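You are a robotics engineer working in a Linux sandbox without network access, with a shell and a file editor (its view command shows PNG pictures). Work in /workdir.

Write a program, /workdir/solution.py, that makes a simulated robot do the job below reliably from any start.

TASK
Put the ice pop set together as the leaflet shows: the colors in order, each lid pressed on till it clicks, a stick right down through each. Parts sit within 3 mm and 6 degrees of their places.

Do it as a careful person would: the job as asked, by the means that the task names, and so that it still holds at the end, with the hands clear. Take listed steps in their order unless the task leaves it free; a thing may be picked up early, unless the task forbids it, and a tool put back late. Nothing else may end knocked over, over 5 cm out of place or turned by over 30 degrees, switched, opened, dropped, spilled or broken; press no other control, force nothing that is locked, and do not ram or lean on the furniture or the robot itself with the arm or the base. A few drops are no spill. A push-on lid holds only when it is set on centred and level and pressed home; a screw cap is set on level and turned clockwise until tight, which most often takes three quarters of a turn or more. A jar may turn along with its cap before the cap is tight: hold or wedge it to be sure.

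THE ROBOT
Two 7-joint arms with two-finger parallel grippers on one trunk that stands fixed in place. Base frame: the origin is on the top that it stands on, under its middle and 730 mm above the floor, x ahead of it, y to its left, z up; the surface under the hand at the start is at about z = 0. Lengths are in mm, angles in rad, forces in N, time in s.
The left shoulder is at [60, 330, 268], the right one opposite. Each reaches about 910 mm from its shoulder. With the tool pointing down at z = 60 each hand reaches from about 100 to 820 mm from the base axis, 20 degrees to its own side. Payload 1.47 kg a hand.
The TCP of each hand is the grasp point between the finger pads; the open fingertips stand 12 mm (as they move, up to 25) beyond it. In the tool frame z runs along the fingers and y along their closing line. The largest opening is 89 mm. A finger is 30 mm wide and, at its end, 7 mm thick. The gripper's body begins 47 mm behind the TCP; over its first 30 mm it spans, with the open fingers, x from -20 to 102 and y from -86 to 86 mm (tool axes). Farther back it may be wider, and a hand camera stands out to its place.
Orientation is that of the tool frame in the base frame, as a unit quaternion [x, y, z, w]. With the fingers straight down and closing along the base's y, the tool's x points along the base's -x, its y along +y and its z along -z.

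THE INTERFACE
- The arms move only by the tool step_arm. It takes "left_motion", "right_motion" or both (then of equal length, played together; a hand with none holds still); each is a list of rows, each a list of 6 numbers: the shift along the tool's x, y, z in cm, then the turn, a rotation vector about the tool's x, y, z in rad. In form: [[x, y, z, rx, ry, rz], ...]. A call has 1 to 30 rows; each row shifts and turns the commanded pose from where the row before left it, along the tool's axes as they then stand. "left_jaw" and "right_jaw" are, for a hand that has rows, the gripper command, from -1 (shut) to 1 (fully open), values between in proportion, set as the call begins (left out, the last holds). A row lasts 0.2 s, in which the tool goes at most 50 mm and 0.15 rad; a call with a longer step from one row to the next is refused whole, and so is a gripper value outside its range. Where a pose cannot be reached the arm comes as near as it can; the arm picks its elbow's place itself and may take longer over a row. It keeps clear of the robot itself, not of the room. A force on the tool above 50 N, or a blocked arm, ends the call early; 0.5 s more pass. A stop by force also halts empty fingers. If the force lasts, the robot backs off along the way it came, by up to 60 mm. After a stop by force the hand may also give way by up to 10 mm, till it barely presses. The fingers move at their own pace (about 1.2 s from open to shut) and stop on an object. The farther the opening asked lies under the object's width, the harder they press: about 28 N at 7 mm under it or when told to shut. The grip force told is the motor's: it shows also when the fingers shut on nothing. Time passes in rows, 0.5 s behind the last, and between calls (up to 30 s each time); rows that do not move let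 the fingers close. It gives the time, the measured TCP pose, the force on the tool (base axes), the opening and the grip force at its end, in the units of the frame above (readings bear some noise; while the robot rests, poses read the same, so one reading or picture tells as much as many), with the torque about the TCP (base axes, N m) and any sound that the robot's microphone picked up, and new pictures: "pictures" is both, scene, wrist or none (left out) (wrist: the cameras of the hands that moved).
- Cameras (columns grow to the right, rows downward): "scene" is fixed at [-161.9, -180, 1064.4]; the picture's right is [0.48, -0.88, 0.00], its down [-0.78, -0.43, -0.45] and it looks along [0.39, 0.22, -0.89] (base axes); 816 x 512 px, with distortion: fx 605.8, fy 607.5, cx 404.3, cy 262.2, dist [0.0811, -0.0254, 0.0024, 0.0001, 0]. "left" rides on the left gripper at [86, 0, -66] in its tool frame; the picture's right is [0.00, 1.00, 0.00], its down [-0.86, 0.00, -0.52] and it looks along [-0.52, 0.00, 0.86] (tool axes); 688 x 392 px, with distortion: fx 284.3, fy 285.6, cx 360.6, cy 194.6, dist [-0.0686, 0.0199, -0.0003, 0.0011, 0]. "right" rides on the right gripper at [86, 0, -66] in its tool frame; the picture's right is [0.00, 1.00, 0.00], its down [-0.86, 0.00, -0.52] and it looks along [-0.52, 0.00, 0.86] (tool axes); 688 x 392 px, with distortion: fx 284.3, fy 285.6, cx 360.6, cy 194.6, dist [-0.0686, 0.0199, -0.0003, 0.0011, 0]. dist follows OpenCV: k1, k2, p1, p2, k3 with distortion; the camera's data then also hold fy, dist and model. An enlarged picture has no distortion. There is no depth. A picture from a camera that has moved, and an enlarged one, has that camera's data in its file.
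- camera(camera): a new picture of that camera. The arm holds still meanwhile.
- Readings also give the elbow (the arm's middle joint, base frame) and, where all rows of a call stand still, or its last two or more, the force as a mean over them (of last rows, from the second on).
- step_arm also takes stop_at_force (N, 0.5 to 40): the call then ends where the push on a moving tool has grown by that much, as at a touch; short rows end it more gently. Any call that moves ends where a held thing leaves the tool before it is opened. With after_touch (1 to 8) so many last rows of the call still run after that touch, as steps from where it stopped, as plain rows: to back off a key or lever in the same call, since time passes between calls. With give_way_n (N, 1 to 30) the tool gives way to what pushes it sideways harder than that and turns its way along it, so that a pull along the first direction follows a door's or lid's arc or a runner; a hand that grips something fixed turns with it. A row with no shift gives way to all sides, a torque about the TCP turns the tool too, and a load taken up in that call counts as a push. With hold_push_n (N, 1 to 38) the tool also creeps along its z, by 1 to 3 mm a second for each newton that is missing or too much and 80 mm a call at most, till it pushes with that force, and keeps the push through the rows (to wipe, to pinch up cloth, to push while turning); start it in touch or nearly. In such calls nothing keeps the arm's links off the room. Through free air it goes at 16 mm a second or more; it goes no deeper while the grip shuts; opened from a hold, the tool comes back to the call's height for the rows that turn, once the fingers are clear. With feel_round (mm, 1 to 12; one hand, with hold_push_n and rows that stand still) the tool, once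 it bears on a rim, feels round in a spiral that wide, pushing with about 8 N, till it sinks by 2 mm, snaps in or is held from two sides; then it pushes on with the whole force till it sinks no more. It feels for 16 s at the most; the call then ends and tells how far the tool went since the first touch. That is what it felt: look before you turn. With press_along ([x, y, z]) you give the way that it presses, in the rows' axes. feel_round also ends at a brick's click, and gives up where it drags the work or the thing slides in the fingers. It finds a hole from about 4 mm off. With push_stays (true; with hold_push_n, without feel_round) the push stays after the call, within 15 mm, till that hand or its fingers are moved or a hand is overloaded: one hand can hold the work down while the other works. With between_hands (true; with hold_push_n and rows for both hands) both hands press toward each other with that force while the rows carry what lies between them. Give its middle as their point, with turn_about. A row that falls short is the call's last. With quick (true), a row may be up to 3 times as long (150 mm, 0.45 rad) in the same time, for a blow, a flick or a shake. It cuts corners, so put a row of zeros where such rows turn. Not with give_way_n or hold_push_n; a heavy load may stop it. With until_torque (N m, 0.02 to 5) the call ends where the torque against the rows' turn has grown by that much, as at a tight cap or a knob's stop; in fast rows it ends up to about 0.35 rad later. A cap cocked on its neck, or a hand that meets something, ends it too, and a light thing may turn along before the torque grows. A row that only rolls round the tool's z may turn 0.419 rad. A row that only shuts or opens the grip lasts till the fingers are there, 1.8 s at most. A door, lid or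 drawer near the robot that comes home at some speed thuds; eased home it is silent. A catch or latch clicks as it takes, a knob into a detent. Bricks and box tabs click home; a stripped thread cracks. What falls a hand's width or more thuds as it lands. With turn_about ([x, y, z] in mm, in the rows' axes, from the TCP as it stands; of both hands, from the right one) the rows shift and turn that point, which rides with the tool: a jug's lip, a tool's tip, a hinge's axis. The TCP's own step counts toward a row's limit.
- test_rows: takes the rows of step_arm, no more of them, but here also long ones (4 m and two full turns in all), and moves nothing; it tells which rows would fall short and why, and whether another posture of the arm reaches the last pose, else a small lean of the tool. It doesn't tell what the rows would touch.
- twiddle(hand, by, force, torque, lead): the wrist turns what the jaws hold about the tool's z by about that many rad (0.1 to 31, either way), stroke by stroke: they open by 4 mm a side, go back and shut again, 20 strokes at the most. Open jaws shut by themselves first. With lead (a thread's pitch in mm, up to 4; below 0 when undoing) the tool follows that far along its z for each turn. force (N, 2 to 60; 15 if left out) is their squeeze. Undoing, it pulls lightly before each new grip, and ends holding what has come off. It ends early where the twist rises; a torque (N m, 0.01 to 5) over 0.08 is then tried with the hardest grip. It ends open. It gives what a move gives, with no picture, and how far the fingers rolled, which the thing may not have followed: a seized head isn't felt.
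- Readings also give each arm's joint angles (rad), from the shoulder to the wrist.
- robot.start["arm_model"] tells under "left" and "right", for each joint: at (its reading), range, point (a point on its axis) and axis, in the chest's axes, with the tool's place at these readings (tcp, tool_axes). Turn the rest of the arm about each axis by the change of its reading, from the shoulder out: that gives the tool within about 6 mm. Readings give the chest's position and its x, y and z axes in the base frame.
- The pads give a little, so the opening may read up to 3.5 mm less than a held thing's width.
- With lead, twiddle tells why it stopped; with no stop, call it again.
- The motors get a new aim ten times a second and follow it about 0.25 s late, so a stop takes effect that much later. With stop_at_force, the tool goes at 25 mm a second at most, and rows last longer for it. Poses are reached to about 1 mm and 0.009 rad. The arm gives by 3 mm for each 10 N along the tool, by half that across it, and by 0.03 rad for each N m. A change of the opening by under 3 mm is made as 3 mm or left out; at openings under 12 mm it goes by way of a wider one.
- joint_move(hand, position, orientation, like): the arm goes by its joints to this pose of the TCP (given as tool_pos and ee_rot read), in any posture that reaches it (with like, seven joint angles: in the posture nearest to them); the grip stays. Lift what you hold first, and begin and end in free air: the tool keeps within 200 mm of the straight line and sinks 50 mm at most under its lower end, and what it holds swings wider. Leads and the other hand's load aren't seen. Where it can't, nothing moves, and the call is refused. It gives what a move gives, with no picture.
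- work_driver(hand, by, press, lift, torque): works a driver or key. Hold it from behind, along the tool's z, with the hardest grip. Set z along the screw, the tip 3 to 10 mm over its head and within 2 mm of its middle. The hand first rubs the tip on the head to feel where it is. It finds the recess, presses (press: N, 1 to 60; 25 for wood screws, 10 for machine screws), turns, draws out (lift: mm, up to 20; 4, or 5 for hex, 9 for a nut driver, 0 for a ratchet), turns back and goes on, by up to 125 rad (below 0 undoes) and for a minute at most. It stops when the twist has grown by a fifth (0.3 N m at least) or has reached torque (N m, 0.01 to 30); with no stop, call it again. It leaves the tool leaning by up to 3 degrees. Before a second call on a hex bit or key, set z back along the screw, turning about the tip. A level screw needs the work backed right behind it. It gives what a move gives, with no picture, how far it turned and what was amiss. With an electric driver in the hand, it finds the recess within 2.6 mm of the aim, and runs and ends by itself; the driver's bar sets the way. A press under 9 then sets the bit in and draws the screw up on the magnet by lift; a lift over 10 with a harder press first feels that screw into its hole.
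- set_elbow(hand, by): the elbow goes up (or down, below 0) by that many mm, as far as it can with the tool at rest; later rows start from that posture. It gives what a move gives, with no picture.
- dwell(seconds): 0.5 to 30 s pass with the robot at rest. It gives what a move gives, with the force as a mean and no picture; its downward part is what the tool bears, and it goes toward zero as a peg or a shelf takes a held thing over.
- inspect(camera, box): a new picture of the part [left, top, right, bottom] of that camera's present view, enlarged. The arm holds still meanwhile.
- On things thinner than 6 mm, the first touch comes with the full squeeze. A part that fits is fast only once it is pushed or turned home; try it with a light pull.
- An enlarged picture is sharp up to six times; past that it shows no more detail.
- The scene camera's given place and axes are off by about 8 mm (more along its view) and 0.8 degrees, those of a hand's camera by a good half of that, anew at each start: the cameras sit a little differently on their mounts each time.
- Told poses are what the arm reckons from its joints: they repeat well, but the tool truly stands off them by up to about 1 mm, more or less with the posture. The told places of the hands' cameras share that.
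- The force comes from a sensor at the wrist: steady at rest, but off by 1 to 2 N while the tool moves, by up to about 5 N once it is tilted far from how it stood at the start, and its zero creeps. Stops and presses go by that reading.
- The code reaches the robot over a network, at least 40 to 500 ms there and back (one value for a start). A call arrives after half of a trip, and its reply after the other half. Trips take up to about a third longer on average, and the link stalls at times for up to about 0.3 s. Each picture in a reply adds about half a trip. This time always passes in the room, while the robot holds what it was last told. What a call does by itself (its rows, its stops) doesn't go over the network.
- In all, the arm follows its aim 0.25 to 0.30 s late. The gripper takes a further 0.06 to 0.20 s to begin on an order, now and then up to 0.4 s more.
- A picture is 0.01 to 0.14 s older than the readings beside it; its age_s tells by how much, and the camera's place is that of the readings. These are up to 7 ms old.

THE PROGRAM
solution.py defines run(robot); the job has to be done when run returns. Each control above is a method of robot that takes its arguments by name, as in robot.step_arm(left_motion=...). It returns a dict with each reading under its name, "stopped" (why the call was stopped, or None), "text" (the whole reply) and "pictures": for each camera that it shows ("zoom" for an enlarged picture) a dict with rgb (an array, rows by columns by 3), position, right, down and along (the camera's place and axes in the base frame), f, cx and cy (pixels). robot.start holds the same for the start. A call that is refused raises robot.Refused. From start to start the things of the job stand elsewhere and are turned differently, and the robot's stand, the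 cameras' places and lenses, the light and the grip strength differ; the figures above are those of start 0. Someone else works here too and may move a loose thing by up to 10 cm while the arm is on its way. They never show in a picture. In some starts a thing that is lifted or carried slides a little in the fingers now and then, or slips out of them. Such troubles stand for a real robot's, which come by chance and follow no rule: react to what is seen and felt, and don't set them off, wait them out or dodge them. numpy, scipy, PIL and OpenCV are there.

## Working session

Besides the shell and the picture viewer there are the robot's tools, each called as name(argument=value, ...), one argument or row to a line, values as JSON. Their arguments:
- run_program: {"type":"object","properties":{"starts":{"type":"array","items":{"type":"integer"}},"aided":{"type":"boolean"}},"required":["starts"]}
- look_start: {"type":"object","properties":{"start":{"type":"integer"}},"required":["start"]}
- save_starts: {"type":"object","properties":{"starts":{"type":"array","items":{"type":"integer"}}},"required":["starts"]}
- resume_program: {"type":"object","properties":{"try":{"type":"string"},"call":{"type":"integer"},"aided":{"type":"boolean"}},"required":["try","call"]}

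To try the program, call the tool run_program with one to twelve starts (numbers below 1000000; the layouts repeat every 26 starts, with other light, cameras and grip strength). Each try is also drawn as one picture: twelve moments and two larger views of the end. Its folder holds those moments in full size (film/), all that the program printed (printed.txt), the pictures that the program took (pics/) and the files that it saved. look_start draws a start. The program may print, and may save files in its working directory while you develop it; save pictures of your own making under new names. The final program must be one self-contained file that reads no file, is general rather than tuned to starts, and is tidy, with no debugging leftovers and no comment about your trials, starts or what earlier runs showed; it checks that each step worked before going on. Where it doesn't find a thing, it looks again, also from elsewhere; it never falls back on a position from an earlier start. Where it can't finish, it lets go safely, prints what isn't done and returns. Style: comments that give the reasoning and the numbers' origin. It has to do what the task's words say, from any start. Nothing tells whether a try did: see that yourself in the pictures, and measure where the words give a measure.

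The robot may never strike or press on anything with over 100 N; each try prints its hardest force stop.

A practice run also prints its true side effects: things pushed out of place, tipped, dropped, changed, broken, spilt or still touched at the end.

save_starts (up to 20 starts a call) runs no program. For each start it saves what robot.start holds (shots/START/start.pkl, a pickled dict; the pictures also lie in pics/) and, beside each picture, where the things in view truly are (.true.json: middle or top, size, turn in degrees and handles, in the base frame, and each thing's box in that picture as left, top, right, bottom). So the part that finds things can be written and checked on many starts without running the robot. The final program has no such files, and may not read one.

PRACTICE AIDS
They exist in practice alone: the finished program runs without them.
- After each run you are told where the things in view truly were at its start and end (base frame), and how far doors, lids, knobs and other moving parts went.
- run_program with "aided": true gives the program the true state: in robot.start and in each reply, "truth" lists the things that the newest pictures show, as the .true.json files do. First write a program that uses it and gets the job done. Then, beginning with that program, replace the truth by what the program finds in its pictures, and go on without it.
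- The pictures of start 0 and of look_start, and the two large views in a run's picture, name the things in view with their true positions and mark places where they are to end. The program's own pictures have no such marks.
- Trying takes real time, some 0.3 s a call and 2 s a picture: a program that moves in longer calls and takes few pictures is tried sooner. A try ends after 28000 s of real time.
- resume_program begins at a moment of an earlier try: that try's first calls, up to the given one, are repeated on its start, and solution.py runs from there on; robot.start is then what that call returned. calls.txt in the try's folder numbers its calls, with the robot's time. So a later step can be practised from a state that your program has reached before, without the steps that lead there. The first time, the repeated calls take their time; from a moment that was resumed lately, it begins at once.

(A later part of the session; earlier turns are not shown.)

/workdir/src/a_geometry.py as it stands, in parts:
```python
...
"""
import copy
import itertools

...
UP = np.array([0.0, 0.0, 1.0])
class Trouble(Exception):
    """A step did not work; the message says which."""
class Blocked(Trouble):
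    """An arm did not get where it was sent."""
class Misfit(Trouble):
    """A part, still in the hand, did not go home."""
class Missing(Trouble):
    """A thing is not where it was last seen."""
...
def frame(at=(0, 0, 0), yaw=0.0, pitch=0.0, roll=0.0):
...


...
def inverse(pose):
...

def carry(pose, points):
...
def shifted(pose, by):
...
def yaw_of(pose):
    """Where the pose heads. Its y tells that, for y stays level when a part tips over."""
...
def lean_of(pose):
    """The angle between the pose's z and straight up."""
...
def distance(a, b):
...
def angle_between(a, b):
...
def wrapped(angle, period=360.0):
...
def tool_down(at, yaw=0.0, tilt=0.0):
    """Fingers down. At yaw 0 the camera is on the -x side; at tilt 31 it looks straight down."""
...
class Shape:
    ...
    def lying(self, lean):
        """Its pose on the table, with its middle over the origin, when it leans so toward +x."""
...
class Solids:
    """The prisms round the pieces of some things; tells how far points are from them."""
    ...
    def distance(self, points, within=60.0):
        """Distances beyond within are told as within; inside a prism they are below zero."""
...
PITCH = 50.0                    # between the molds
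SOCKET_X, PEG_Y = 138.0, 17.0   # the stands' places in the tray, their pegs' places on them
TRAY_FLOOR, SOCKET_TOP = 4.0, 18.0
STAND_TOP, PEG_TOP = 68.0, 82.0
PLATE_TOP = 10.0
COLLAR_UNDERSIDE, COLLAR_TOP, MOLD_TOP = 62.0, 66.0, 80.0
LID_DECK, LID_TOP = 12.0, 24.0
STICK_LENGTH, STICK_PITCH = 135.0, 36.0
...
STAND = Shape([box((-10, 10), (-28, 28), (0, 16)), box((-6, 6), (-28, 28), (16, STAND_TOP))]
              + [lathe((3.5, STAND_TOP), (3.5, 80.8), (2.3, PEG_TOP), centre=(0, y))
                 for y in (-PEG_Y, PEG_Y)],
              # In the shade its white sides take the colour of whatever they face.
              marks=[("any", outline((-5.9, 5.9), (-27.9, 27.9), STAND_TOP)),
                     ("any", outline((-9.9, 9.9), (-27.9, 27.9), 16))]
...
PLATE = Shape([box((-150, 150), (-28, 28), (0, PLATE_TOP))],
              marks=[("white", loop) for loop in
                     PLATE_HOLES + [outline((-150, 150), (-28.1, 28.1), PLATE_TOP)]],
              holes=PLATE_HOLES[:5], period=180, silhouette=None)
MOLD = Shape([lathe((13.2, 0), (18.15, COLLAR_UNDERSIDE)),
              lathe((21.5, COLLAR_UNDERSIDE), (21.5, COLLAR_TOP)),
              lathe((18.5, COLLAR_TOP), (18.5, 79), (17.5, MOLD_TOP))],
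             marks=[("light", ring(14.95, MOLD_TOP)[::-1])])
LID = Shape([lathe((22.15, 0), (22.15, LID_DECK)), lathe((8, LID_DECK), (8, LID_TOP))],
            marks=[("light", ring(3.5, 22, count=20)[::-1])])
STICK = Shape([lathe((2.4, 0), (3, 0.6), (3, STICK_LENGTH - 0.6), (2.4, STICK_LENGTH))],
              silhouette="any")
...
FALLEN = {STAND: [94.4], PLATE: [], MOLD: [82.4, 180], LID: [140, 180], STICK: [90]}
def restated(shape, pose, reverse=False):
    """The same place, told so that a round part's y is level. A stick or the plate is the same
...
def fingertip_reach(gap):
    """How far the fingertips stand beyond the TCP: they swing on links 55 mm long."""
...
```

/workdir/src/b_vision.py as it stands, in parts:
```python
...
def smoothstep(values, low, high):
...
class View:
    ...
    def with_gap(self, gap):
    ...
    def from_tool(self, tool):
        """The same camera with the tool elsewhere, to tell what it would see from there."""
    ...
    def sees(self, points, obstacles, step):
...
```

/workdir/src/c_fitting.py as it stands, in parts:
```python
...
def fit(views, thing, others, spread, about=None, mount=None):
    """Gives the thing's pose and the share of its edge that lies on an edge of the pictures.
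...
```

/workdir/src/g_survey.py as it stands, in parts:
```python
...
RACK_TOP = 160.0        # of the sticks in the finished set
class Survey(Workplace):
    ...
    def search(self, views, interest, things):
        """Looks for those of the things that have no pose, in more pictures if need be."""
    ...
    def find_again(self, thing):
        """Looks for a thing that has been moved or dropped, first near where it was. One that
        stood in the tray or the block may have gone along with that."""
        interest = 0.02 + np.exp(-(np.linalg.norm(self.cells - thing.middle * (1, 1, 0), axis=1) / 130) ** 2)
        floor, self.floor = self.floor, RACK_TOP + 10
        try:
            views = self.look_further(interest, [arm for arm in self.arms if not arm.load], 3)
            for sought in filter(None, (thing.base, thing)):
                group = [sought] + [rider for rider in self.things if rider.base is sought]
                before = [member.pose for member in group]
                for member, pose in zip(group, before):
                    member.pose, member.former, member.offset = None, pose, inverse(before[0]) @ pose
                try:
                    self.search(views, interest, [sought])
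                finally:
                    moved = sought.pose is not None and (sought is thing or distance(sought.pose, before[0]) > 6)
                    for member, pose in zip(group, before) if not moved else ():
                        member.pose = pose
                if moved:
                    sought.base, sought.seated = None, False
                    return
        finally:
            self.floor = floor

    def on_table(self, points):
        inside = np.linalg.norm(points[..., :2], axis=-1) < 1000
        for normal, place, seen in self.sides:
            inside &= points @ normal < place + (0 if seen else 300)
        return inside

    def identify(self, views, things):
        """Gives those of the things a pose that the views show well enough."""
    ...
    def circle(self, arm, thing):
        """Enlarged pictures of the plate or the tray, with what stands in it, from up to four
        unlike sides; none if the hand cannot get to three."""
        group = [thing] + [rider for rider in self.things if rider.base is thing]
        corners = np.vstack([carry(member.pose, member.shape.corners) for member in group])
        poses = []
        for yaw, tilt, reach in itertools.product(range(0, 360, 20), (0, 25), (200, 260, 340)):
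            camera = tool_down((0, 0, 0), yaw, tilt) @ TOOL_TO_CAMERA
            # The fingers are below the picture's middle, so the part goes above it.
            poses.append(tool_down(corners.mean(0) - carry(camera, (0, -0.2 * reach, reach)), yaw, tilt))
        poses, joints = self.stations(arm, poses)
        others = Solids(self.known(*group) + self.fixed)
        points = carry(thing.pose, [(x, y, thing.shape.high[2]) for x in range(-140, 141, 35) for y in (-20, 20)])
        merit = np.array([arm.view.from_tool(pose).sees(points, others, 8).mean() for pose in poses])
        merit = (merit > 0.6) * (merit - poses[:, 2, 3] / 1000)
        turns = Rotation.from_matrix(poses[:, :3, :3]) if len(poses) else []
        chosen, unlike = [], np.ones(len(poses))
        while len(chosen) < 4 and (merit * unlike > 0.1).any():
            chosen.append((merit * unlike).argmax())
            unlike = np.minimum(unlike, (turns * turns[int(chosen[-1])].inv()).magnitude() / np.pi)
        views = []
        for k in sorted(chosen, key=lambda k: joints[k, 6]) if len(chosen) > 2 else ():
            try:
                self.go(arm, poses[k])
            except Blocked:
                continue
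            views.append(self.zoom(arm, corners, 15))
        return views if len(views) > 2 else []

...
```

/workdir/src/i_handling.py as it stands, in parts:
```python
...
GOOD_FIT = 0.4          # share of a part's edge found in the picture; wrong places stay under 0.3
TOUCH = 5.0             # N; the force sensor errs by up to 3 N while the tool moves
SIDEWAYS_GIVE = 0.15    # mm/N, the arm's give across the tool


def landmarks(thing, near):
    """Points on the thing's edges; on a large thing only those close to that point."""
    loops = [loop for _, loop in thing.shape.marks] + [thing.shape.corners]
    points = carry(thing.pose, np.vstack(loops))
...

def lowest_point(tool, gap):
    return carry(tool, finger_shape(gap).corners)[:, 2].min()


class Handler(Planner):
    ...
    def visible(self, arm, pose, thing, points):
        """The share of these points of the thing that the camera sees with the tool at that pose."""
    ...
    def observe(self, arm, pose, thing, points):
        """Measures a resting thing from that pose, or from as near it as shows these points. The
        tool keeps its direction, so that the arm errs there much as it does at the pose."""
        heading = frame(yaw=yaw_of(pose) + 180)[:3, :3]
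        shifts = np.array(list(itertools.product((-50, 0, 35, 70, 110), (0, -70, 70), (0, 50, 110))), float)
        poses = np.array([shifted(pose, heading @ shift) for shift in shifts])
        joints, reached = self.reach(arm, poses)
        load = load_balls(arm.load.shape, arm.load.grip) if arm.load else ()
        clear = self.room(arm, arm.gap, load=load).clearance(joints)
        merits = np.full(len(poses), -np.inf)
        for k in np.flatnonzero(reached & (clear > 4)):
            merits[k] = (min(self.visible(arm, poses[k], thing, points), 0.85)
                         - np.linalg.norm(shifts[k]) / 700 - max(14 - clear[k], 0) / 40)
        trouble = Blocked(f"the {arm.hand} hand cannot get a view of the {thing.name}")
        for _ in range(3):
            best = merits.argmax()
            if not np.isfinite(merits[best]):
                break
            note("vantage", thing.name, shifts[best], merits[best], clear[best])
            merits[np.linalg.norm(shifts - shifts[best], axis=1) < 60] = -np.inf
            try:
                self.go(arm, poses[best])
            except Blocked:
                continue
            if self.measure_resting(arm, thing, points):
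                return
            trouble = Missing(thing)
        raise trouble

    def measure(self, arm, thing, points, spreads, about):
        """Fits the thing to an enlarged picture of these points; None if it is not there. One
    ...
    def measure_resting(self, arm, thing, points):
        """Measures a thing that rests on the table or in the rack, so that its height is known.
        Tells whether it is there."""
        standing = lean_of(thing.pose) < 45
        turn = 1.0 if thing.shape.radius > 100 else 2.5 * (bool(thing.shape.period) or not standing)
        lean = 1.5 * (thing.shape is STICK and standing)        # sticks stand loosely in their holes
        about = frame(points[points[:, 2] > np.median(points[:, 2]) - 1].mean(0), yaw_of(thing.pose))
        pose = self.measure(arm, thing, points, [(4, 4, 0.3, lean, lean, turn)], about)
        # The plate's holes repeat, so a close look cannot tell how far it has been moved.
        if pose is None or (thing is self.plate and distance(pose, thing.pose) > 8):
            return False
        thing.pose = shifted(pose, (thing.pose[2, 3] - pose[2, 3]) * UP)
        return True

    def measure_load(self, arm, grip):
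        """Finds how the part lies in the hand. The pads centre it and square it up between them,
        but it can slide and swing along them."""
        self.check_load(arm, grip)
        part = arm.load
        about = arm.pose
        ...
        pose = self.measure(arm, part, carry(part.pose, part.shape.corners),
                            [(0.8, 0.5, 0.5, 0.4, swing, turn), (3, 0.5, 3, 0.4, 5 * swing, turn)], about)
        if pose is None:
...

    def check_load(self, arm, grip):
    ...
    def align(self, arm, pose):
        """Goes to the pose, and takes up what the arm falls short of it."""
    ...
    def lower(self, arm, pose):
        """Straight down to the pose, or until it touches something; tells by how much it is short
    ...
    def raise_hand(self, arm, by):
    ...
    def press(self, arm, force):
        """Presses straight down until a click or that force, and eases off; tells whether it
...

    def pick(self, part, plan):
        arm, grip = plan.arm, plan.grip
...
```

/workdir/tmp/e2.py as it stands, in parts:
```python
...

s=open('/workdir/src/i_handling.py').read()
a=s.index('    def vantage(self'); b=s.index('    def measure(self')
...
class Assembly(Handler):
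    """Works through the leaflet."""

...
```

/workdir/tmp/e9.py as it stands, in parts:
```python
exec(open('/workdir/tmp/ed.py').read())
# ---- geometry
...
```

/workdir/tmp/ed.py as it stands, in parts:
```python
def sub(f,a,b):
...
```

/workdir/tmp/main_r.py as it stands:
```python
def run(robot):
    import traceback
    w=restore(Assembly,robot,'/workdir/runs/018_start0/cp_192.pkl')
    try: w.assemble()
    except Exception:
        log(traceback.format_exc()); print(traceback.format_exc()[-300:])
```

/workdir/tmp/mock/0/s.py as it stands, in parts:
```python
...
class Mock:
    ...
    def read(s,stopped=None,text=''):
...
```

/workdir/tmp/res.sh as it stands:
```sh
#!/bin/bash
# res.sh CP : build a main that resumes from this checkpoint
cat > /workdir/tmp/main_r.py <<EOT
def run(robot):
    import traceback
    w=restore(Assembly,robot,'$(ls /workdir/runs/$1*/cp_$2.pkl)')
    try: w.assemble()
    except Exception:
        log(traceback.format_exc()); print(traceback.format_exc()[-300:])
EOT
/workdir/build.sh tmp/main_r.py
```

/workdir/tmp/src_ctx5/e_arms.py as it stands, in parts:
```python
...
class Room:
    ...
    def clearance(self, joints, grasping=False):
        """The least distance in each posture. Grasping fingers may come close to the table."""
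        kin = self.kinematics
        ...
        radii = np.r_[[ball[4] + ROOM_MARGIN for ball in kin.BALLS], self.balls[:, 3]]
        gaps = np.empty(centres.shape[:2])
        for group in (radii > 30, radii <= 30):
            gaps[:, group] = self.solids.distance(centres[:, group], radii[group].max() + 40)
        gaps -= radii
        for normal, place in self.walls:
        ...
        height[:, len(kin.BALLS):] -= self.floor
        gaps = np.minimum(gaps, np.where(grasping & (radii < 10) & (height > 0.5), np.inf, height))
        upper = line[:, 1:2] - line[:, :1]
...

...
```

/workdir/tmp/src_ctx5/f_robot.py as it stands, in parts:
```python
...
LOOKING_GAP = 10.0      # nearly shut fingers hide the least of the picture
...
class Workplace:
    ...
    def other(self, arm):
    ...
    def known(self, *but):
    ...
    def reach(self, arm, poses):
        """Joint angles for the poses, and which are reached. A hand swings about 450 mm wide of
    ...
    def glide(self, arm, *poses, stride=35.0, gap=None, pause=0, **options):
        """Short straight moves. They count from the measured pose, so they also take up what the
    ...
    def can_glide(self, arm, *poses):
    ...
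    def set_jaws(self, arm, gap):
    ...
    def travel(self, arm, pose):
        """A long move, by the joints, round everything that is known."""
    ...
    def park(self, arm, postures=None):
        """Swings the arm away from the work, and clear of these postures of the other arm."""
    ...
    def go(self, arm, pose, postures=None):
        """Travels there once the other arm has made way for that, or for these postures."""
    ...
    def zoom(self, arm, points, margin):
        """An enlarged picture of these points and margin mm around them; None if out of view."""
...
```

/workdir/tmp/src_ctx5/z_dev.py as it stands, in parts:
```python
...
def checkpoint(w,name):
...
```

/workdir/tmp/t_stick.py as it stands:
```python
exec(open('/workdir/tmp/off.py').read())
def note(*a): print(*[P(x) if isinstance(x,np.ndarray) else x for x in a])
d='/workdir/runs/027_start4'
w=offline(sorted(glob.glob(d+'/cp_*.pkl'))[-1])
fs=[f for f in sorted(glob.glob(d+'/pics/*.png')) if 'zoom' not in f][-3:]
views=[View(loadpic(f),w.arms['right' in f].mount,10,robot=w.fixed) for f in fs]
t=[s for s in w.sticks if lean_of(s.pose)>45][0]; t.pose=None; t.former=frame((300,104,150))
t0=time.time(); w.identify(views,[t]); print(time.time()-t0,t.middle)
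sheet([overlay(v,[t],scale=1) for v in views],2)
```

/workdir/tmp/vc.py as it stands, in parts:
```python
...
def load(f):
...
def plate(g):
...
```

```bash
cd /workdir && cat > src/h_planning.py <<'E'


# ---------------------------------------------------------------------------------------------
# Planning: which hand takes a part, and how
# ---------------------------------------------------------------------------------------------

CRUISE = 100.0          # fingertips and loads travel this high, above the loose parts (82 at most)
SPARE = 16.0            # the jaws come down this much wider than the part
LID_TIPS_BACK = 40.0    # a lid let go on its edge at this lean settles upright; by its shape, up to 64


class Grip:
    """A way to hold a part that has that lean: where it is that wide, at that point of its axis.
    The fingers' lowest corner comes depth mm below the point. A tilted hand reaches nearer or
    farther, but has less of its pads on the part. A fallen part is taken with the hand tilted
    one way and set upright with it tilted the other, so half its lean is the best tilt."""

    def __init__(self, width, point, depth, yaw, tilt, lean, cost):
        self.width, self.tilt, self.lean = width, tilt, lean
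        self.cost = cost + abs(abs(tilt) - lean / 2) / 2
        self.pinch = np.array([0, 0, point], float)
        sin, cos = np.sin(np.radians(tilt)), np.cos(np.radians(tilt))
        # The point lies on the pads, as far from their ends as from their lower sides.
        inset = depth / (cos + abs(sin))
        rest = frame(pitch=lean)
        self.tool = (inverse(rest) @ tool_down(carry(rest, self.pinch), yaw, tilt)
                     @ frame((np.sign(sin) * (15 - inset), 0, inset - fingertip_reach(width))))

    def fits(self, gap):
        """The opening reads up to 3.5 mm under a held thing's width."""
        return max(self.width - 4.5, 2) < gap < self.width + 2


def grips(width, point, depth, yaw=0, tilts=(0, 15, -15, 30, -30), lean=0.0, cost=0.0):
    return [Grip(width, point, depth, yaw, tilt, lean, cost) for tilt in tilts]


# With its camera upward a hand can tilt by 65 degrees over the table, with it downward by 35.
GRIPS = {
    STAND: (grips(12, 54, 12, yaw=90) + grips(56, 57, 12, cost=6)
            + grips(56, 50, 5.5, tilts=(0, 30, 45, 60), lean=FALLEN[STAND][0])),
    PLATE: grips(56, 5, 3.5, tilts=[0]),
    MOLD: (grips(37, 74, 6.5)                   # by the neck, which stays above the plate
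           + grips(43, 64, 14, tilts=(0, 22, 37, 52), lean=FALLEN[MOLD][0])
           + grips(33, 35, 8, yaw=180, tilts=[-45], lean=180)),
    LID: (grips(16, 18.5, 6)                    # by the chimney; the tips press on the deck
          + grips(44.3, 6, 9, tilts=(0, 65), lean=FALLEN[LID][0])
          + grips(44.3, 6, 9, yaw=180, tilts=(0, -35), lean=FALLEN[LID][0])
          + grips(44.3, 6, 7, tilts=[20], lean=180)),
    STICK: (grips(6, STICK_LENGTH - 15, 10)
            + grips(6, STICK_LENGTH - 25, 2.2, tilts=(30, 45, 60), lean=90)
            + grips(6, STICK_LENGTH / 2, 2.2, tilts=(0, 30, 60), lean=90)),
}


class Seat:
    """Where a part goes: at offset from the middle of its supports, depth mm after it enters.
    A seat without supports is a spot on the table; there it may be let go in another pose."""

    def __init__(self, supports, offset, depth=0.0, slanted=None):
        self.supports, self.offset, self.depth, self.slanted = supports, offset, depth, slanted

    @property
    def pose(self):
        if len(self.supports) == 2:
            first, second = (support.pose[:3, 3] for support in self.supports)
            x, y, _ = second - first
            return frame((first + second) / 2, np.degrees(np.arctan2(y, x))) @ self.offset
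        return self.supports[0].pose @ self.offset if self.supports else self.offset

    @property
    def release(self):
        return self.pose if self.slanted is None else self.slanted

    @property
    def rise(self):
        """From seated to the height at which the part arrives."""
        return max(CRUISE - self.pose[2, 3], self.depth + 35) if self.supports else CRUISE


def spot_for(part, place, lean):
    """A seat on the table for a part that is let go with that lean."""
    release = place @ part.shape.lying(lean)
    return Seat([], place @ part.shape.lying(0), slanted=release) if lean < 45 else Seat([], release)


# Which hand takes the part with which grip from which pose, and how the tool stands at both ends.
Plan = collections.namedtuple("Plan", "cost arm grip start pick place seat", defaults=(None, None))


class Planner(Survey):
    """Plans how a part gets to its seat."""

    def __init__(self, robot):
        super().__init__(robot)
        self.failed = []            # (arm, tool pose) that did not work

    def approach(self, arm, grip, part, pose, rise, but=()):
        """The cost and tool pose of the best way to come straight down on a part that lies so,
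        of those that its symmetry allows."""
        tools = np.array([pose @ frame(yaw=turn) @ grip.tool
                          for turn in np.arange(0, 360, part.shape.period or 15)])
        tools = [tool for tool in tools if tool[2, 2] < -0.3 and abs(tool[2, 1]) < 0.35
                 and not any(who is arm and distance(tool, bad) < 25 and angle_between(tool, bad) < 20
                             for who, bad in self.failed)]
        if not tools:
            return np.inf, None
        joints, reached = self.reach(arm, [shifted(tool, height * UP) for tool in tools
                                           for height in (0, 15, rise / 2, rise)])
        joints, reached = joints.reshape(-1, 4, 7), reached.reshape(-1, 4).all(1)
        reached &= abs(np.diff(joints, axis=1)).max((1, 2)) < 0.8
        if not reached.any():
            return np.inf, None
        tools, joints, kin = np.array(tools)[reached], joints[reached], arm.kinematics
        room = self.room(arm, grip.width + SPARE, [part, *but], floor=0.0)
        clear = room.clearance(joints.reshape(-1, 7), True).reshape(-1, 4)
        slack = np.minimum(joints - kin.low, kin.high - joints).min((1, 2))
        costs = (np.where(clear.min(1) > 2, np.maximum(20 - clear, 0).sum(1) / 2, np.inf)
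                 + 40 * np.maximum(0.3 - slack, 0) + 20 * np.maximum(1.1 - joints[..., 3].min(1), 0)
                 + 40 * abs(tools[:, 2, 1]) + abs(joints[:, 0, 6] - arm.joints[6]) / 4)
        return costs.min(), tools[costs.argmin()]

    def ways_to(self, part, pose):
        """The first half of a plan for each way to take the part from that pose, best first."""
        starts = [pose] + [restated(STICK, pose, reverse=True)] * int(part.shape is STICK and lean_of(pose) > 45)
        ways = []
        for start, arm, grip in itertools.product(starts, self.arms, GRIPS[part.shape]):
            if abs(lean_of(start) - grip.lean) < 75:
                cost, tool = self.approach(arm, grip, part, start, CRUISE)
                if np.isfinite(cost):
                    ways.append(Plan(cost + grip.cost, arm, grip, start, tool))
        return sorted(ways, key=lambda way: way.cost)

    def approach_seat(self, arm, grip, part, seat):
        pressed = part.shape is LID and bool(seat.supports)
        # Only level fingertips press a lid on evenly. A fallen part is first stood on the table,
        # to be taken anew where the camera sees it well; a stick alone cannot stand.
        if (pressed and grip.tilt) or (grip.lean and seat.supports and part.shape is not STICK):
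            return np.inf, None
        return self.approach(arm, grip, part, seat.release, seat.rise, seat.supports * pressed)

    def plan(self, part, ways, seat):
        """The best plan to take the part to the seat in one of these ways; None if there is none."""
        best = None
        for way in ways:
            if not (best and best.cost < way.cost):
                cost, place = self.approach_seat(way.arm, way.grip, part, seat)
                if way.cost + cost < (best.cost if best else np.inf):
                    best = way._replace(cost=way.cost + cost, place=place, seat=seat)
        return best

    def free_spots(self, part, lean=0.0):
        """Seats on the table with room round them, those nearest to the part and tray first."""
        spots = np.array(list(itertools.product(range(-100, 640, 30), range(-660, 661, 30), [0.0])))
        size = abs(carry(part.shape.lying(lean), part.shape.corners)[:, :2]).max()
        room = Solids(self.known(part) + self.fixed).distance(spots + 15 * UP, 300) - size
        for normal, place, _ in self.sides:
            room = np.minimum(room, place - spots @ normal - part.shape.radius - 30)
        detour = sum(np.linalg.norm(spots - thing.pose[:3, 3], axis=1) for thing in (part, self.tray))
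        chosen = []
        for k in np.argsort(detour / 8 - np.minimum(room, 70)):
            if room[k] > 30 and all(np.linalg.norm(spots[k] - spot) > 60 for spot in chosen):
                chosen.append(spots[k])
        return [spot_for(part, frame(spot, yaw), lean) for spot in chosen[:25]
                for yaw in np.arange(0, 360 if lean else part.shape.period or 1, 45)]

    def route(self, part, seat):
        """The next move toward the seat; None if there is none. Where no one grip serves both
        ends, that is a move to a free spot from which another grip, or the other hand, goes on.
        A part that cannot be set upright from where it lies is first laid down elsewhere."""
        ways = self.ways_to(part, part.pose)
        best = self.plan(part, ways, seat)
        lowest = best.cost if best else np.inf
        upright = LID_TIPS_BACK if part.shape is LID and lean_of(part.pose) > 75 else 0
        leans = [upright] * (part.shape is not STICK)
        if part.shape is STICK or lean_of(part.pose) > 10:
            leans += FALLEN[part.shape][:1]
        for lean in leans if ways else ():
            for count, stop in enumerate(self.free_spots(part, lean) if lean == upright or not best else ()):
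                if lowest < 40 + 4 * count:
                    break
                goal = seat
                if lean != upright and part.shape is not STICK:
                    goal = spot_for(part, stop.pose @ inverse(part.shape.lying(lean)), upright)
                first = self.plan(part, ways, stop)
                second = first and self.plan(part, self.ways_to(part, stop.pose), goal)
                if second and first.cost + second.cost + 30 < lowest:
                    best, lowest = first, first.cost + second.cost + 30
        return best

    def make_room(self, parts):
        """(part, plan) that takes a loose neighbour of these parts out of their way."""
        def nearness(pose):
            return min(distance(pose, part.pose) for part in parts)

        loose = [thing for thing in self.known(*parts) if thing.shape in (STAND, MOLD, LID) and not thing.seated]
        for thing in sorted(loose, key=lambda thing: nearness(thing.pose)):
            ways = self.ways_to(thing, thing.pose) if nearness(thing.pose) < 150 else []
            for spot in self.free_spots(thing) if ways else ():
                if nearness(spot.pose) > 180 and (plan := self.plan(thing, ways, spot)):
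                    return thing, plan
        raise Blocked(f"no hand can take the {parts[0].name} to its place")
E
cat > tmp/e10.py <<'E'
exec(open('/workdir/tmp/ed.py').read())
sub('a','import copy\n','import collections\nimport copy\n')
sub('e','''        gaps = np.empty(centres.shape[:2])
        for group in (radii > 30, radii <= 30):
            gaps[:, group] = self.solids.distance(centres[:, group], radii[group].max() + 40)
''','''        gaps, tips = np.empty(centres.shape[:2]), grasping & (radii < 10)
        for group in (radii > 30, radii <= 30):
            gaps[:, group] = self.solids.distance((centres + 3 * tips[:, None] * UP)[:, group], radii[group].max() + 40)
''')
sub('e','np.where(grasping & (radii < 10) & (height > 0.5), np.inf, height)','np.where(tips & (height > 0.5), np.inf, height)')
sub('e','Grasping fingers may come close to the table.','Grasping fingers may come close to what is below them.')
# survey
sub('g','''                try:
                    self.search(views, interest, [sought])
                finally:
                    moved = sought.pose is not None and (sought is thing or distance(sought.pose, before[0]) > 6)
''','''                try:
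                    self.search(views, interest, [sought])
                    if sought.shape in FALLEN and (lean_of(sought.pose) > 1 or sought.pose[2, 3] > 1):
                        self.look_closely(sought)
                finally:
                    # What stands where it stood, in the tray or the block, keeps its finer measure.
                    moved = sought.pose is not None and (
                        (sought is thing and not thing.base) or distance(sought.pose, before[0]) > 6
                        or lean_of(sought.pose) > 10)
''')
sub('g','''    def on_table(self, points):''','''    def look_closely(self, part):
        """Enlarged pictures from several sides tell better how a fallen part lies."""
        for arm in sorted(self.arms, key=lambda arm: np.linalg.norm(arm.kinematics.shoulder - part.middle)):
            if not arm.load and (views := self.circle(arm, part)):
                part.former, part.pose = part.pose, None
                self.identify(views, [part])
                part.pose = part.former if part.pose is None else part.pose
                return

    def on_table(self, points):''')
sub('g','''        """Enlarged pictures of the plate or the tray, with what stands in it, from up to four
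        unlike sides; none if the hand cannot get to three."""
''','''        """Enlarged pictures of a thing, with what stands in it, from up to four unlike sides;
        none if the hand cannot get to three."""
        if arm.gap > LOOKING_GAP + 5:
            self.set_jaws(arm, LOOKING_GAP)
''')
sub('g','''        points = carry(thing.pose, [(x, y, thing.shape.high[2]) for x in range(-140, 141, 35) for y in (-20, 20)])
        merit = np.array([arm.view.from_tool(pose).sees(points, others, 8).mean() for pose in poses])
''','''        points = carry(thing.pose, list(itertools.product(
            *(np.linspace(low, high, 3 + int((high - low) / 35))[1:-1]
              for low, high in zip(thing.shape.low, thing.shape.high)))))
        view = arm.view.with_gap(arm.gap)
        merit = np.array([view.from_tool(pose).sees(points, others, 8).mean() for pose in poses])
''')
sub('g','''            views.append(self.zoom(arm, corners, 15))
''','''            views += filter(None, [self.zoom(arm, corners, 15)])
''')
# handling
sub('i','itertools.product((-50, 0, 35, 70, 110), (0, -70, 70), (0, 50, 110))','itertools.product((-100, -50, 0, 35, 70, 110), (0, -70, 70), (0, 50, 110))')
sub('i','standing = lean_of(thing.pose) < 45','standing = lean_of(thing.pose) < 10')
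sub('i','''                            [(0.8, 0.5, 0.5, 0.4, swing, turn), (3, 0.5, 3, 0.4, 5 * swing, turn)], about)''',
'''                            [(0.8, 0.5, 0.5, 0.4, swing, turn), (3, 0.5, 3, 0.4, 5 * swing, turn),
                             (6, 0.5, 6, 0.4, 12 * swing, turn)], about)''')
s=open('/workdir/src/i_handling.py').read()
s=s[:s.index('    def pick(self, part, plan):')]+'''    def grasp(self, part, plan, top):
        """Comes down on the part from above that height and shuts the jaws on it."""
        arm, grip, part.pose = plan.arm, plan.grip, plan.start
        hold = inverse(part.pose) @ plan.pick
        tips = lowest_point(plan.pick, grip.width)
        over = top + 6 - tips
        hover = max(over + 30, CRUISE + 10 - tips)
        self.set_jaws(arm, grip.width + SPARE)
        self.observe(arm, shifted(plan.pick, hover * UP), part, landmarks(part, part.middle))
        target = part.pose @ hold
        self.travel(arm, shifted(target, hover * UP))
        if not self.can_glide(arm, target, shifted(target, CRUISE * UP)):
            raise Blocked(f"the {arm.hand} hand cannot get down to the {part.name}")
        self.align(arm, shifted(target, over * UP))
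        # The last look comes from just above it: it may have been moved meanwhile.
        points = landmarks(part, part.middle)
        if self.visible(arm, arm.pose, part, points) > 0.4:
            if not self.measure_resting(arm, part, points):
                raise Missing(part)
            target = part.pose @ hold
            if distance(arm.pose, shifted(target, over * UP)) > 2:
                self.align(arm, shifted(target, over * UP))
        # A lying stick is so thin that the fingertips have to feel for what it lies on.
        feel = 2.0 * (part.shape is STICK and grip.lean > 0)
        short = self.lower(arm, shifted(target, -feel * UP))
        if short > 2 + feel:
            raise Blocked(f"the fingers met something on their way down to the {part.name}")
        if feel and self.readings["stopped"]:
            self.raise_hand(arm, 0.8)
        self.glide(arm, gap=0, pause=2)
        if not grip.fits(arm.gap):
            self.glide(arm, gap=grip.width + SPARE, pause=2)
            raise Blocked(f"the fingers did not shut on the {part.name} as they should")
        part.grip = inverse(arm.pose) @ part.pose
        # Shutting has pushed it to the middle between the pads.
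        part.grip[1, 3] -= carry(part.grip, grip.pinch)[1]

    def pick(self, part, plan):
        self.grasp(part, plan, top_of(part))
        plan.arm.load, part.former = part, part.pose
        self.raise_hand(plan.arm, CRUISE)
        part.base = None
        self.measure_load(plan.arm, plan.grip)

    def seated_tool(self, arm, seat):
        """The tool's pose with its load in the seat, turned as little as its symmetry allows."""
        part = arm.load
        turn = yaw_of(inverse(seat.release) @ part.pose)
        if part.shape.period:
            turn -= wrapped(turn, part.shape.period)
        return seat.release @ frame(yaw=turn) @ inverse(part.grip)

    def insert(self, part, plan):
        """Measures the supports with the hand that brings the part, and sets the part in."""
        arm, seat = plan.arm, plan.seat
        for support in seat.supports:
            self.observe(arm, shifted(plan.place, seat.rise * UP), support, landmarks(support, seat.pose[:3, 3]))
        if not seat.supports:
            self.go(arm, shifted(plan.place, seat.rise * UP))
        target = self.seated_tool(arm, seat)
        self.travel(arm, shifted(target, seat.rise * UP))
        if not self.can_glide(arm, target):
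            raise Blocked(f"the {arm.hand} hand cannot take the {part.name} down")
        self.align(arm, shifted(target, (seat.depth + 18) * UP))
        self.measure_load(arm, plan.grip)
        target = self.seated_tool(arm, seat)
        heading = frame(yaw=yaw_of(target))
        for offset in PROBES[:len(PROBES) if part.shape is STICK and seat.supports else 1]:
            aim = shifted(target, carry(heading, offset))
            if (below := aim[2, 3] + seat.depth - arm.pose[2, 3]) > 3:
                self.raise_hand(arm, below + 5)
            self.align(arm, shifted(aim, (seat.depth + 5) * UP))
            short = self.lower(arm, shifted(aim, -8 * UP)) - 8
            note("touch", part.name, "off", arm.pose[:3, 3] - target[:3, 3])
            self.check_load(arm, plan.grip)
            if abs(short) < 4:      # on a rim or a peg it stops at least 7 mm short
                break
        else:
            raise Misfit(f"the {part.name} does not go into its place")
        if part.shape is LID and seat.supports and not self.press(arm, 35):
            raise Misfit(f"the {part.name} did not click")

    def place(self, part, plan):
        arm, seat = plan.arm, plan.seat
        for tries_left in (2, 1, 0):
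            try:
                self.insert(part, plan)
                break
            except (Misfit, Missing) as trouble:
                if not (tries_left and arm.load):
                    raise
                note("TROUBLE in place", trouble)
                self.raise_load(arm, seat.pose[2, 3] + seat.rise)
                if isinstance(trouble, Missing):
                    self.find_again(trouble.thing)
                    plan = plan._replace(place=self.approach_seat(arm, plan.grip, part, seat)[1])
                    if plan.place is None or not (trouble.thing.seated or trouble.thing is self.tray):
                        raise Blocked(f"the {arm.hand} hand no longer reaches the place of the {part.name}")
        self.let_go(arm, plan.grip.width + 10)
        part.pose = frame((*part.pose[:2, 3], seat.pose[2, 3]), yaw_of(part.pose), lean_of(seat.pose))
        if seat.supports:
            part.seated, part.base = True, self.tray
        points = landmarks(part, part.middle)
        if not (self.visible(arm, arm.pose, part, points) > 0.4 and self.measure_resting(arm, part, points)):
            self.observe(arm, arm.pose, part, points)
        note("placed", part.name, "off seat", inverse(seat.pose) @ part.pose, "in tray", inverse(self.tray.pose) @ part.pose)
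        if seat.supports and distance(part.pose, seat.pose) > 8:
            part.pose = seat.pose
            raise Missing(part)

    def raise_load(self, arm, level):
        """Straight up, until the load's lowest point is at that level."""
        self.raise_hand(arm, max(level - carry(arm.load.pose, arm.load.shape.corners)[:, 2].min(), 0))

    def let_go(self, arm, gap, top=0.0):
        """Opens the jaws, and goes straight up until the fingers are clear of what they held."""
        top = top_of(arm.load) if arm.load else top
        arm.load = None
        self.glide(arm, gap=gap, pause=2)
        self.raise_hand(arm, max(max(top + 35, CRUISE + 10) - lowest_point(arm.pose, gap), 0))

    def put_aside(self, arm):
        """Sets the load down on a free spot, by feel, however it lies in the hand."""
        part = arm.load
        self.raise_load(arm, RACK_TOP)
        height = arm.pose[2, 3] - carry(part.pose, part.shape.corners)[:, 2].min()
        room = self.room(arm, arm.gap + 20, floor=0.0)
        for spot in self.free_spots(part, lean_of(part.pose)):
            # The hand keeps its tilt, and turns the part as the spot has it.
            tool = frame(spot.pose[:3, 3], yaw_of(spot.pose) - yaw_of(part.pose)) @ shifted(arm.pose, -part.pose[:3, 3])
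            tool[2, 3] = height
            joints, reached = self.reach(arm, [tool, shifted(tool, CRUISE * UP)])
            if reached.all() and room.clearance(joints, True).min() > 2:
                try:
                    self.go(arm, shifted(tool, CRUISE * UP))
                except Blocked:
                    continue
                self.lower(arm, shifted(tool, -min(lowest_point(tool, arm.gap) - 2, 25) * UP))
                self.let_go(arm, arm.gap + 20)
                return
        raise Trouble(f"there is no place to set the {part.name} down")
'''
s=s.replace('''def lowest_point(tool, gap):''','''def top_of(thing):
    return carry(thing.pose, thing.shape.corners)[:, 2].max()


def lowest_point(tool, gap):''')
s=s.replace('''SIDEWAYS_GIVE = 0.15    # mm/N, the arm's give across the tool
''','''SIDEWAYS_GIVE = 0.15    # mm/N, the arm's give across the tool
# A stick that meets the rim of its hole, 1 mm wider than itself, is tried again at these offsets.
# They reach farthest along the hand's heading, where the camera judges worst.
PROBES = sorted(((1.5 * (x + y % 2 / 2), 1.3 * y, 0) for x in range(-4, 5) for y in range(-2, 3)),
                key=lambda offset: np.hypot(offset[0] / 2.2, offset[1]))[:19]
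''')
open('/workdir/src/i_handling.py','w').write(s)
E
python tmp/e10.py; cat > src/k_job.py <<'E'


# ---------------------------------------------------------------------------------------------
# The job
# ---------------------------------------------------------------------------------------------

LID_ON_MOLD = 71.0      # the height of a clicked lid's edge on its mold
MOLD_FLOOR = 4.0
MOVES = 12              # the most that one part is given, with relays and mishaps
# The plate's play on the pegs and a mold's in the plate add up to nearly 4 mm. Of the 3 mm allowed,
# the stick's play in the lid takes 0.5 and the measure's doubt as much again.
CENTRED = 1.7


class Assembly(Handler):
    """Works through the leaflet."""

    def steps(self):
        """The leaflet's steps, each as a list of (part, seat)."""
        yield [(stand, Seat([self.tray], frame((x, 0, TRAY_FLOOR)), SOCKET_TOP - TRAY_FLOOR))
               for stand, x in zip(self.stands, (-SOCKET_X, SOCKET_X))]
        yield [(self.plate, Seat(self.stands, frame(STAND_TOP * UP), PEG_TOP - STAND_TOP))]
        if self.plate.pose[:3, 0] @ self.tray.pose[:3, 0] < 0:
            self.plate.pose = self.plate.pose @ frame(yaw=180)
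        yield [(mold, Seat([self.plate], frame((PITCH * (k - 2), 0, PLATE_TOP - COLLAR_UNDERSIDE)), COLLAR_UNDERSIDE))
               for k, mold in enumerate(self.molds)]
        yield [(lid, Seat([mold], frame(LID_ON_MOLD * UP), MOLD_TOP - LID_ON_MOLD))
               for lid, mold in zip(self.lids, self.molds)]
        yield [(stick, Seat([lid], frame((MOLD_FLOOR - LID_ON_MOLD) * UP), LID_TOP + LID_ON_MOLD - MOLD_FLOOR))
               for stick, lid in zip(self.sticks, self.lids)]

    def still_to_do(self):
        """What is left of the first step that is not done."""
        left = ([(part, seat) for part, seat in step if not part.seated] for step in self.steps())
        return next(filter(None, left), [])

    def next_move(self, to_do):
        """(part, plan). Ways that have failed are tried again only if there is no other."""
        while True:
            for part, seat in to_do:
                if plan := self.route(part, seat):
                    return part, plan
            if not self.failed:
                return self.make_room([part for part, _ in to_do])
            self.failed.clear()

    def move(self, part, plan):
        """One move of a part. After a mishap the hand is emptied and the things are found again,
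        so that the next move starts from what is truly there."""
        note("PLAN", part.name, plan.arm.hand, "tilt", plan.grip.tilt, "width", plan.grip.width, "cost", plan.cost, "relay" * (not plan.seat.supports), plan.pick, plan.place)
        arm, tool = plan.arm, plan.pick
        try:
            self.pick(part, plan)
            tool = plan.place
            self.place(part, plan)
        except Trouble as trouble:
            note("TROUBLE", trouble)
            if not isinstance(trouble, Missing):
                self.failed.append((arm, tool))
            try:
                if arm.load:
                    self.put_aside(arm)
            except Dropped as slip:
                trouble = slip
            self.let_go(arm, arm.gap + 10 * isinstance(trouble, Dropped))
            if isinstance(trouble, Dropped) and np.linalg.norm((part.pose - part.former)[:3, 3]) < 40:
                part.pose = part.former     # it has hardly left its place; the next look tells
            elif isinstance(trouble, Missing):
                self.find_again(trouble.thing)
        checkpoint(self, part.name)

    def assemble(self):
        self.floor = CRUISE - 15
        self.stands.sort(key=lambda stand: carry(inverse(self.tray.pose), stand.middle)[0])
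        moves = collections.Counter()
        while to_do := self.still_to_do():
            part, plan = self.next_move(to_do)
            moves[part] += 1
            if moves[part] > MOVES:
                raise Trouble(f"the {part.name} would not go into its place")
            self.move(part, plan)
        self.centre_molds()

    def measure_set(self):
        """The way from each lid to its place over the tray. Lids and tray are measured in the same
        pictures, one picture at a time, so that the arm's errors cancel."""
        places = np.array([(PITCH * (k - 2), 0) for k in range(len(self.lids))])
        for arm in sorted(self.arms, key=lambda arm: arm.parked):
            sums, weights = np.zeros(places.shape), np.zeros(len(places))
            for view in self.circle(arm, self.tray):
                (tray, trust), *lids = [
                    fit([view], thing, Solids(self.known(thing)), (3, 3, 0, 0, 0, bool(thing.shape.period)))
                    for thing in (self.tray, *self.lids)]
                weight = smoothstep(np.minimum([share for _, share in lids], trust), GOOD_FIT, 0.8)
                sums += weight[:, None] * [(inverse(tray) @ pose)[:2, 3] for pose, _ in lids]
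                weights += weight
            if weights.min() > 1:
                note("SEEN", arm.hand, *(sums / weights[:, None] - places), weights)
                return (places - sums / weights[:, None]) @ self.tray.pose[:3, :2].T
        raise Trouble("the finished set could not be measured")

    def centre_molds(self):
        """Pressing lids and feeding sticks in shifts the molds within their play. Each that is too
        far off is taken by its lid's chimney, with the stick between the fingers, and moved back."""
        for rounds_left in range(4, -1, -1):
            off = [(k, way) for k, way in enumerate(self.measure_set()) if np.linalg.norm(way) > CENTRED]
            if not off:
                return
            for k, way in off if rounds_left else ():
                try:
                    self.nudge(self.lids[k], way, [self.molds[k], self.sticks[k]])
                except Trouble as trouble:
                    note("TROUBLE in nudge", trouble)
            checkpoint(self, "nudge")
        raise Trouble("off their middles: " + ", ".join(
            f"the {self.molds[k].name} by {np.linalg.norm(way):.1f} mm" for k, way in off))

    def nudge(self, lid, way, attached):
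        grip = GRIPS[LID][0]
        options = [(*self.approach(arm, grip, lid, lid.pose, CRUISE, attached), arm) for arm in self.arms]
        cost, tool, arm = min(options, key=lambda option: option[0] + 10 * option[2].parked)
        if not np.isfinite(cost):
            raise Blocked(f"no hand can get at the {lid.name}")
        try:
            self.grasp(lid, Plan(cost, arm, grip, lid.pose, tool), RACK_TOP)
            lid.pose = shifted(lid.pose, way)
            goal = lid.pose @ inverse(lid.grip)
            for _ in range(4):
                if np.linalg.norm((goal - arm.pose)[:2, 3]) > 0.4:
                    self.glide(arm, goal, pause=2)
            note("NUDGE", lid.name, arm.hand, way, "left", (goal - arm.pose)[:3, 3], "force", arm.force)
        except Blocked:
            self.failed.append((arm, tool))
            raise
        finally:
            self.let_go(arm, grip.width + SPARE, RACK_TOP)

    def withdraw(self):
        """Empties the hands and takes them away from the set."""
        for arm in sorted(self.arms, key=lambda arm: not arm.load):
            with contextlib.suppress(Trouble, self.robot.Refused):
                if arm.load:
                    self.put_aside(arm)
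                self.park(arm)
E
sed -i 's/^import collections$/import collections\nimport contextlib/' src/a_geometry.py
sed -i 's/^        w.assemble()$/        w.assemble(); w.withdraw()/' tmp/main_full.py; sed -i 's/try: w.assemble()$/try: w.assemble(); w.withdraw()/' tmp/res.sh
./build.sh tmp/main_full.py; python tmp/t_stick.py
```

```text
2276 solution.py
propped 0.41 [334, 164, 3, 78, 90, 0]
identify stick 0.79 0.99 [406, 118, 5, 177, 41, 0]
2.993743419647217 [361.1  120.46  55.78]<string>:1466: UserWarning: Gimbal lock detected. Setting third angle to zero since it is not possible to uniquely determine all angles.
```

```bash
cd /workdir && ls && wc -l src/*.py && ls runs | tail -20 && cat build.sh && cat tmp/main_full.py && cat tmp/res.sh
```

```text
build.sh
lib0.py
pics
probe.py
runs
shots
solution.py
src
start0
tmp
   320 src/a_geometry.py
   225 src/b_vision.py
   164 src/c_fitting.py
   114 src/d_finding.py
   231 src/e_arms.py
   246 src/f_robot.py
   227 src/g_survey.py
   202 src/h_planning.py
   315 src/i_handling.py
   144 src/k_job.py
    74 src/z_dev.py
  2262 total
014_start0
015_start0
016_start0
017_start0
018_start0
019_start0
020_start0
021_start0
022_start0
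023_start0
024_start0
025_start0
026_start1
026_start2
026_start3
026_start4
027_start3
027_start4
027_start5
027_start6
#!/bin/bash
cd /workdir; cat src/[a-y]_*.py src/z_dev.py $1 > solution.py; python -m pyflakes solution.py 2>/dev/null; python -c "import ast;ast.parse(open('solution.py').read())"; wc -l solution.py
def run(robot):
    import traceback
    w=Assembly(Spy(robot)); w.dev_start={k:v for k,v in robot.start.items() if k!='pictures'}
    keepv=[]; look=w.look
    def look2(arm):
        v=look(arm); keepv.append((w.robot.n,arm.hand,dict((k,x) for k,x in w.readings.items() if k not in('pictures',)))); return v
    w.look=look2
    try:
        try: w.find_everything()
        finally: pickle.dump(dict(keep=keepv,start=w.dev_start,sides=w.sides,things=[(th.name,th.pose) for th in w.things],mounts=[a.mount for a in w.arms]),open('survey.pkl','wb'))
        checkpoint(w,'survey')
        w.assemble(); w.withdraw()
    except Exception:
        log(traceback.format_exc()); print(traceback.format_exc()[-300:])
#!/bin/bash
# res.sh CP : build a main that resumes from this checkpoint
cat > /workdir/tmp/main_r.py <<EOT
def run(robot):
    import traceback
    w=restore(Assembly,robot,'$(ls /workdir/runs/$1*/cp_$2.pkl)')
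    try: w.assemble(); w.withdraw()
    except Exception:
        log(traceback.format_exc()); print(traceback.format_exc()[-300:])
EOT
/workdir/build.sh tmp/main_r.py
```

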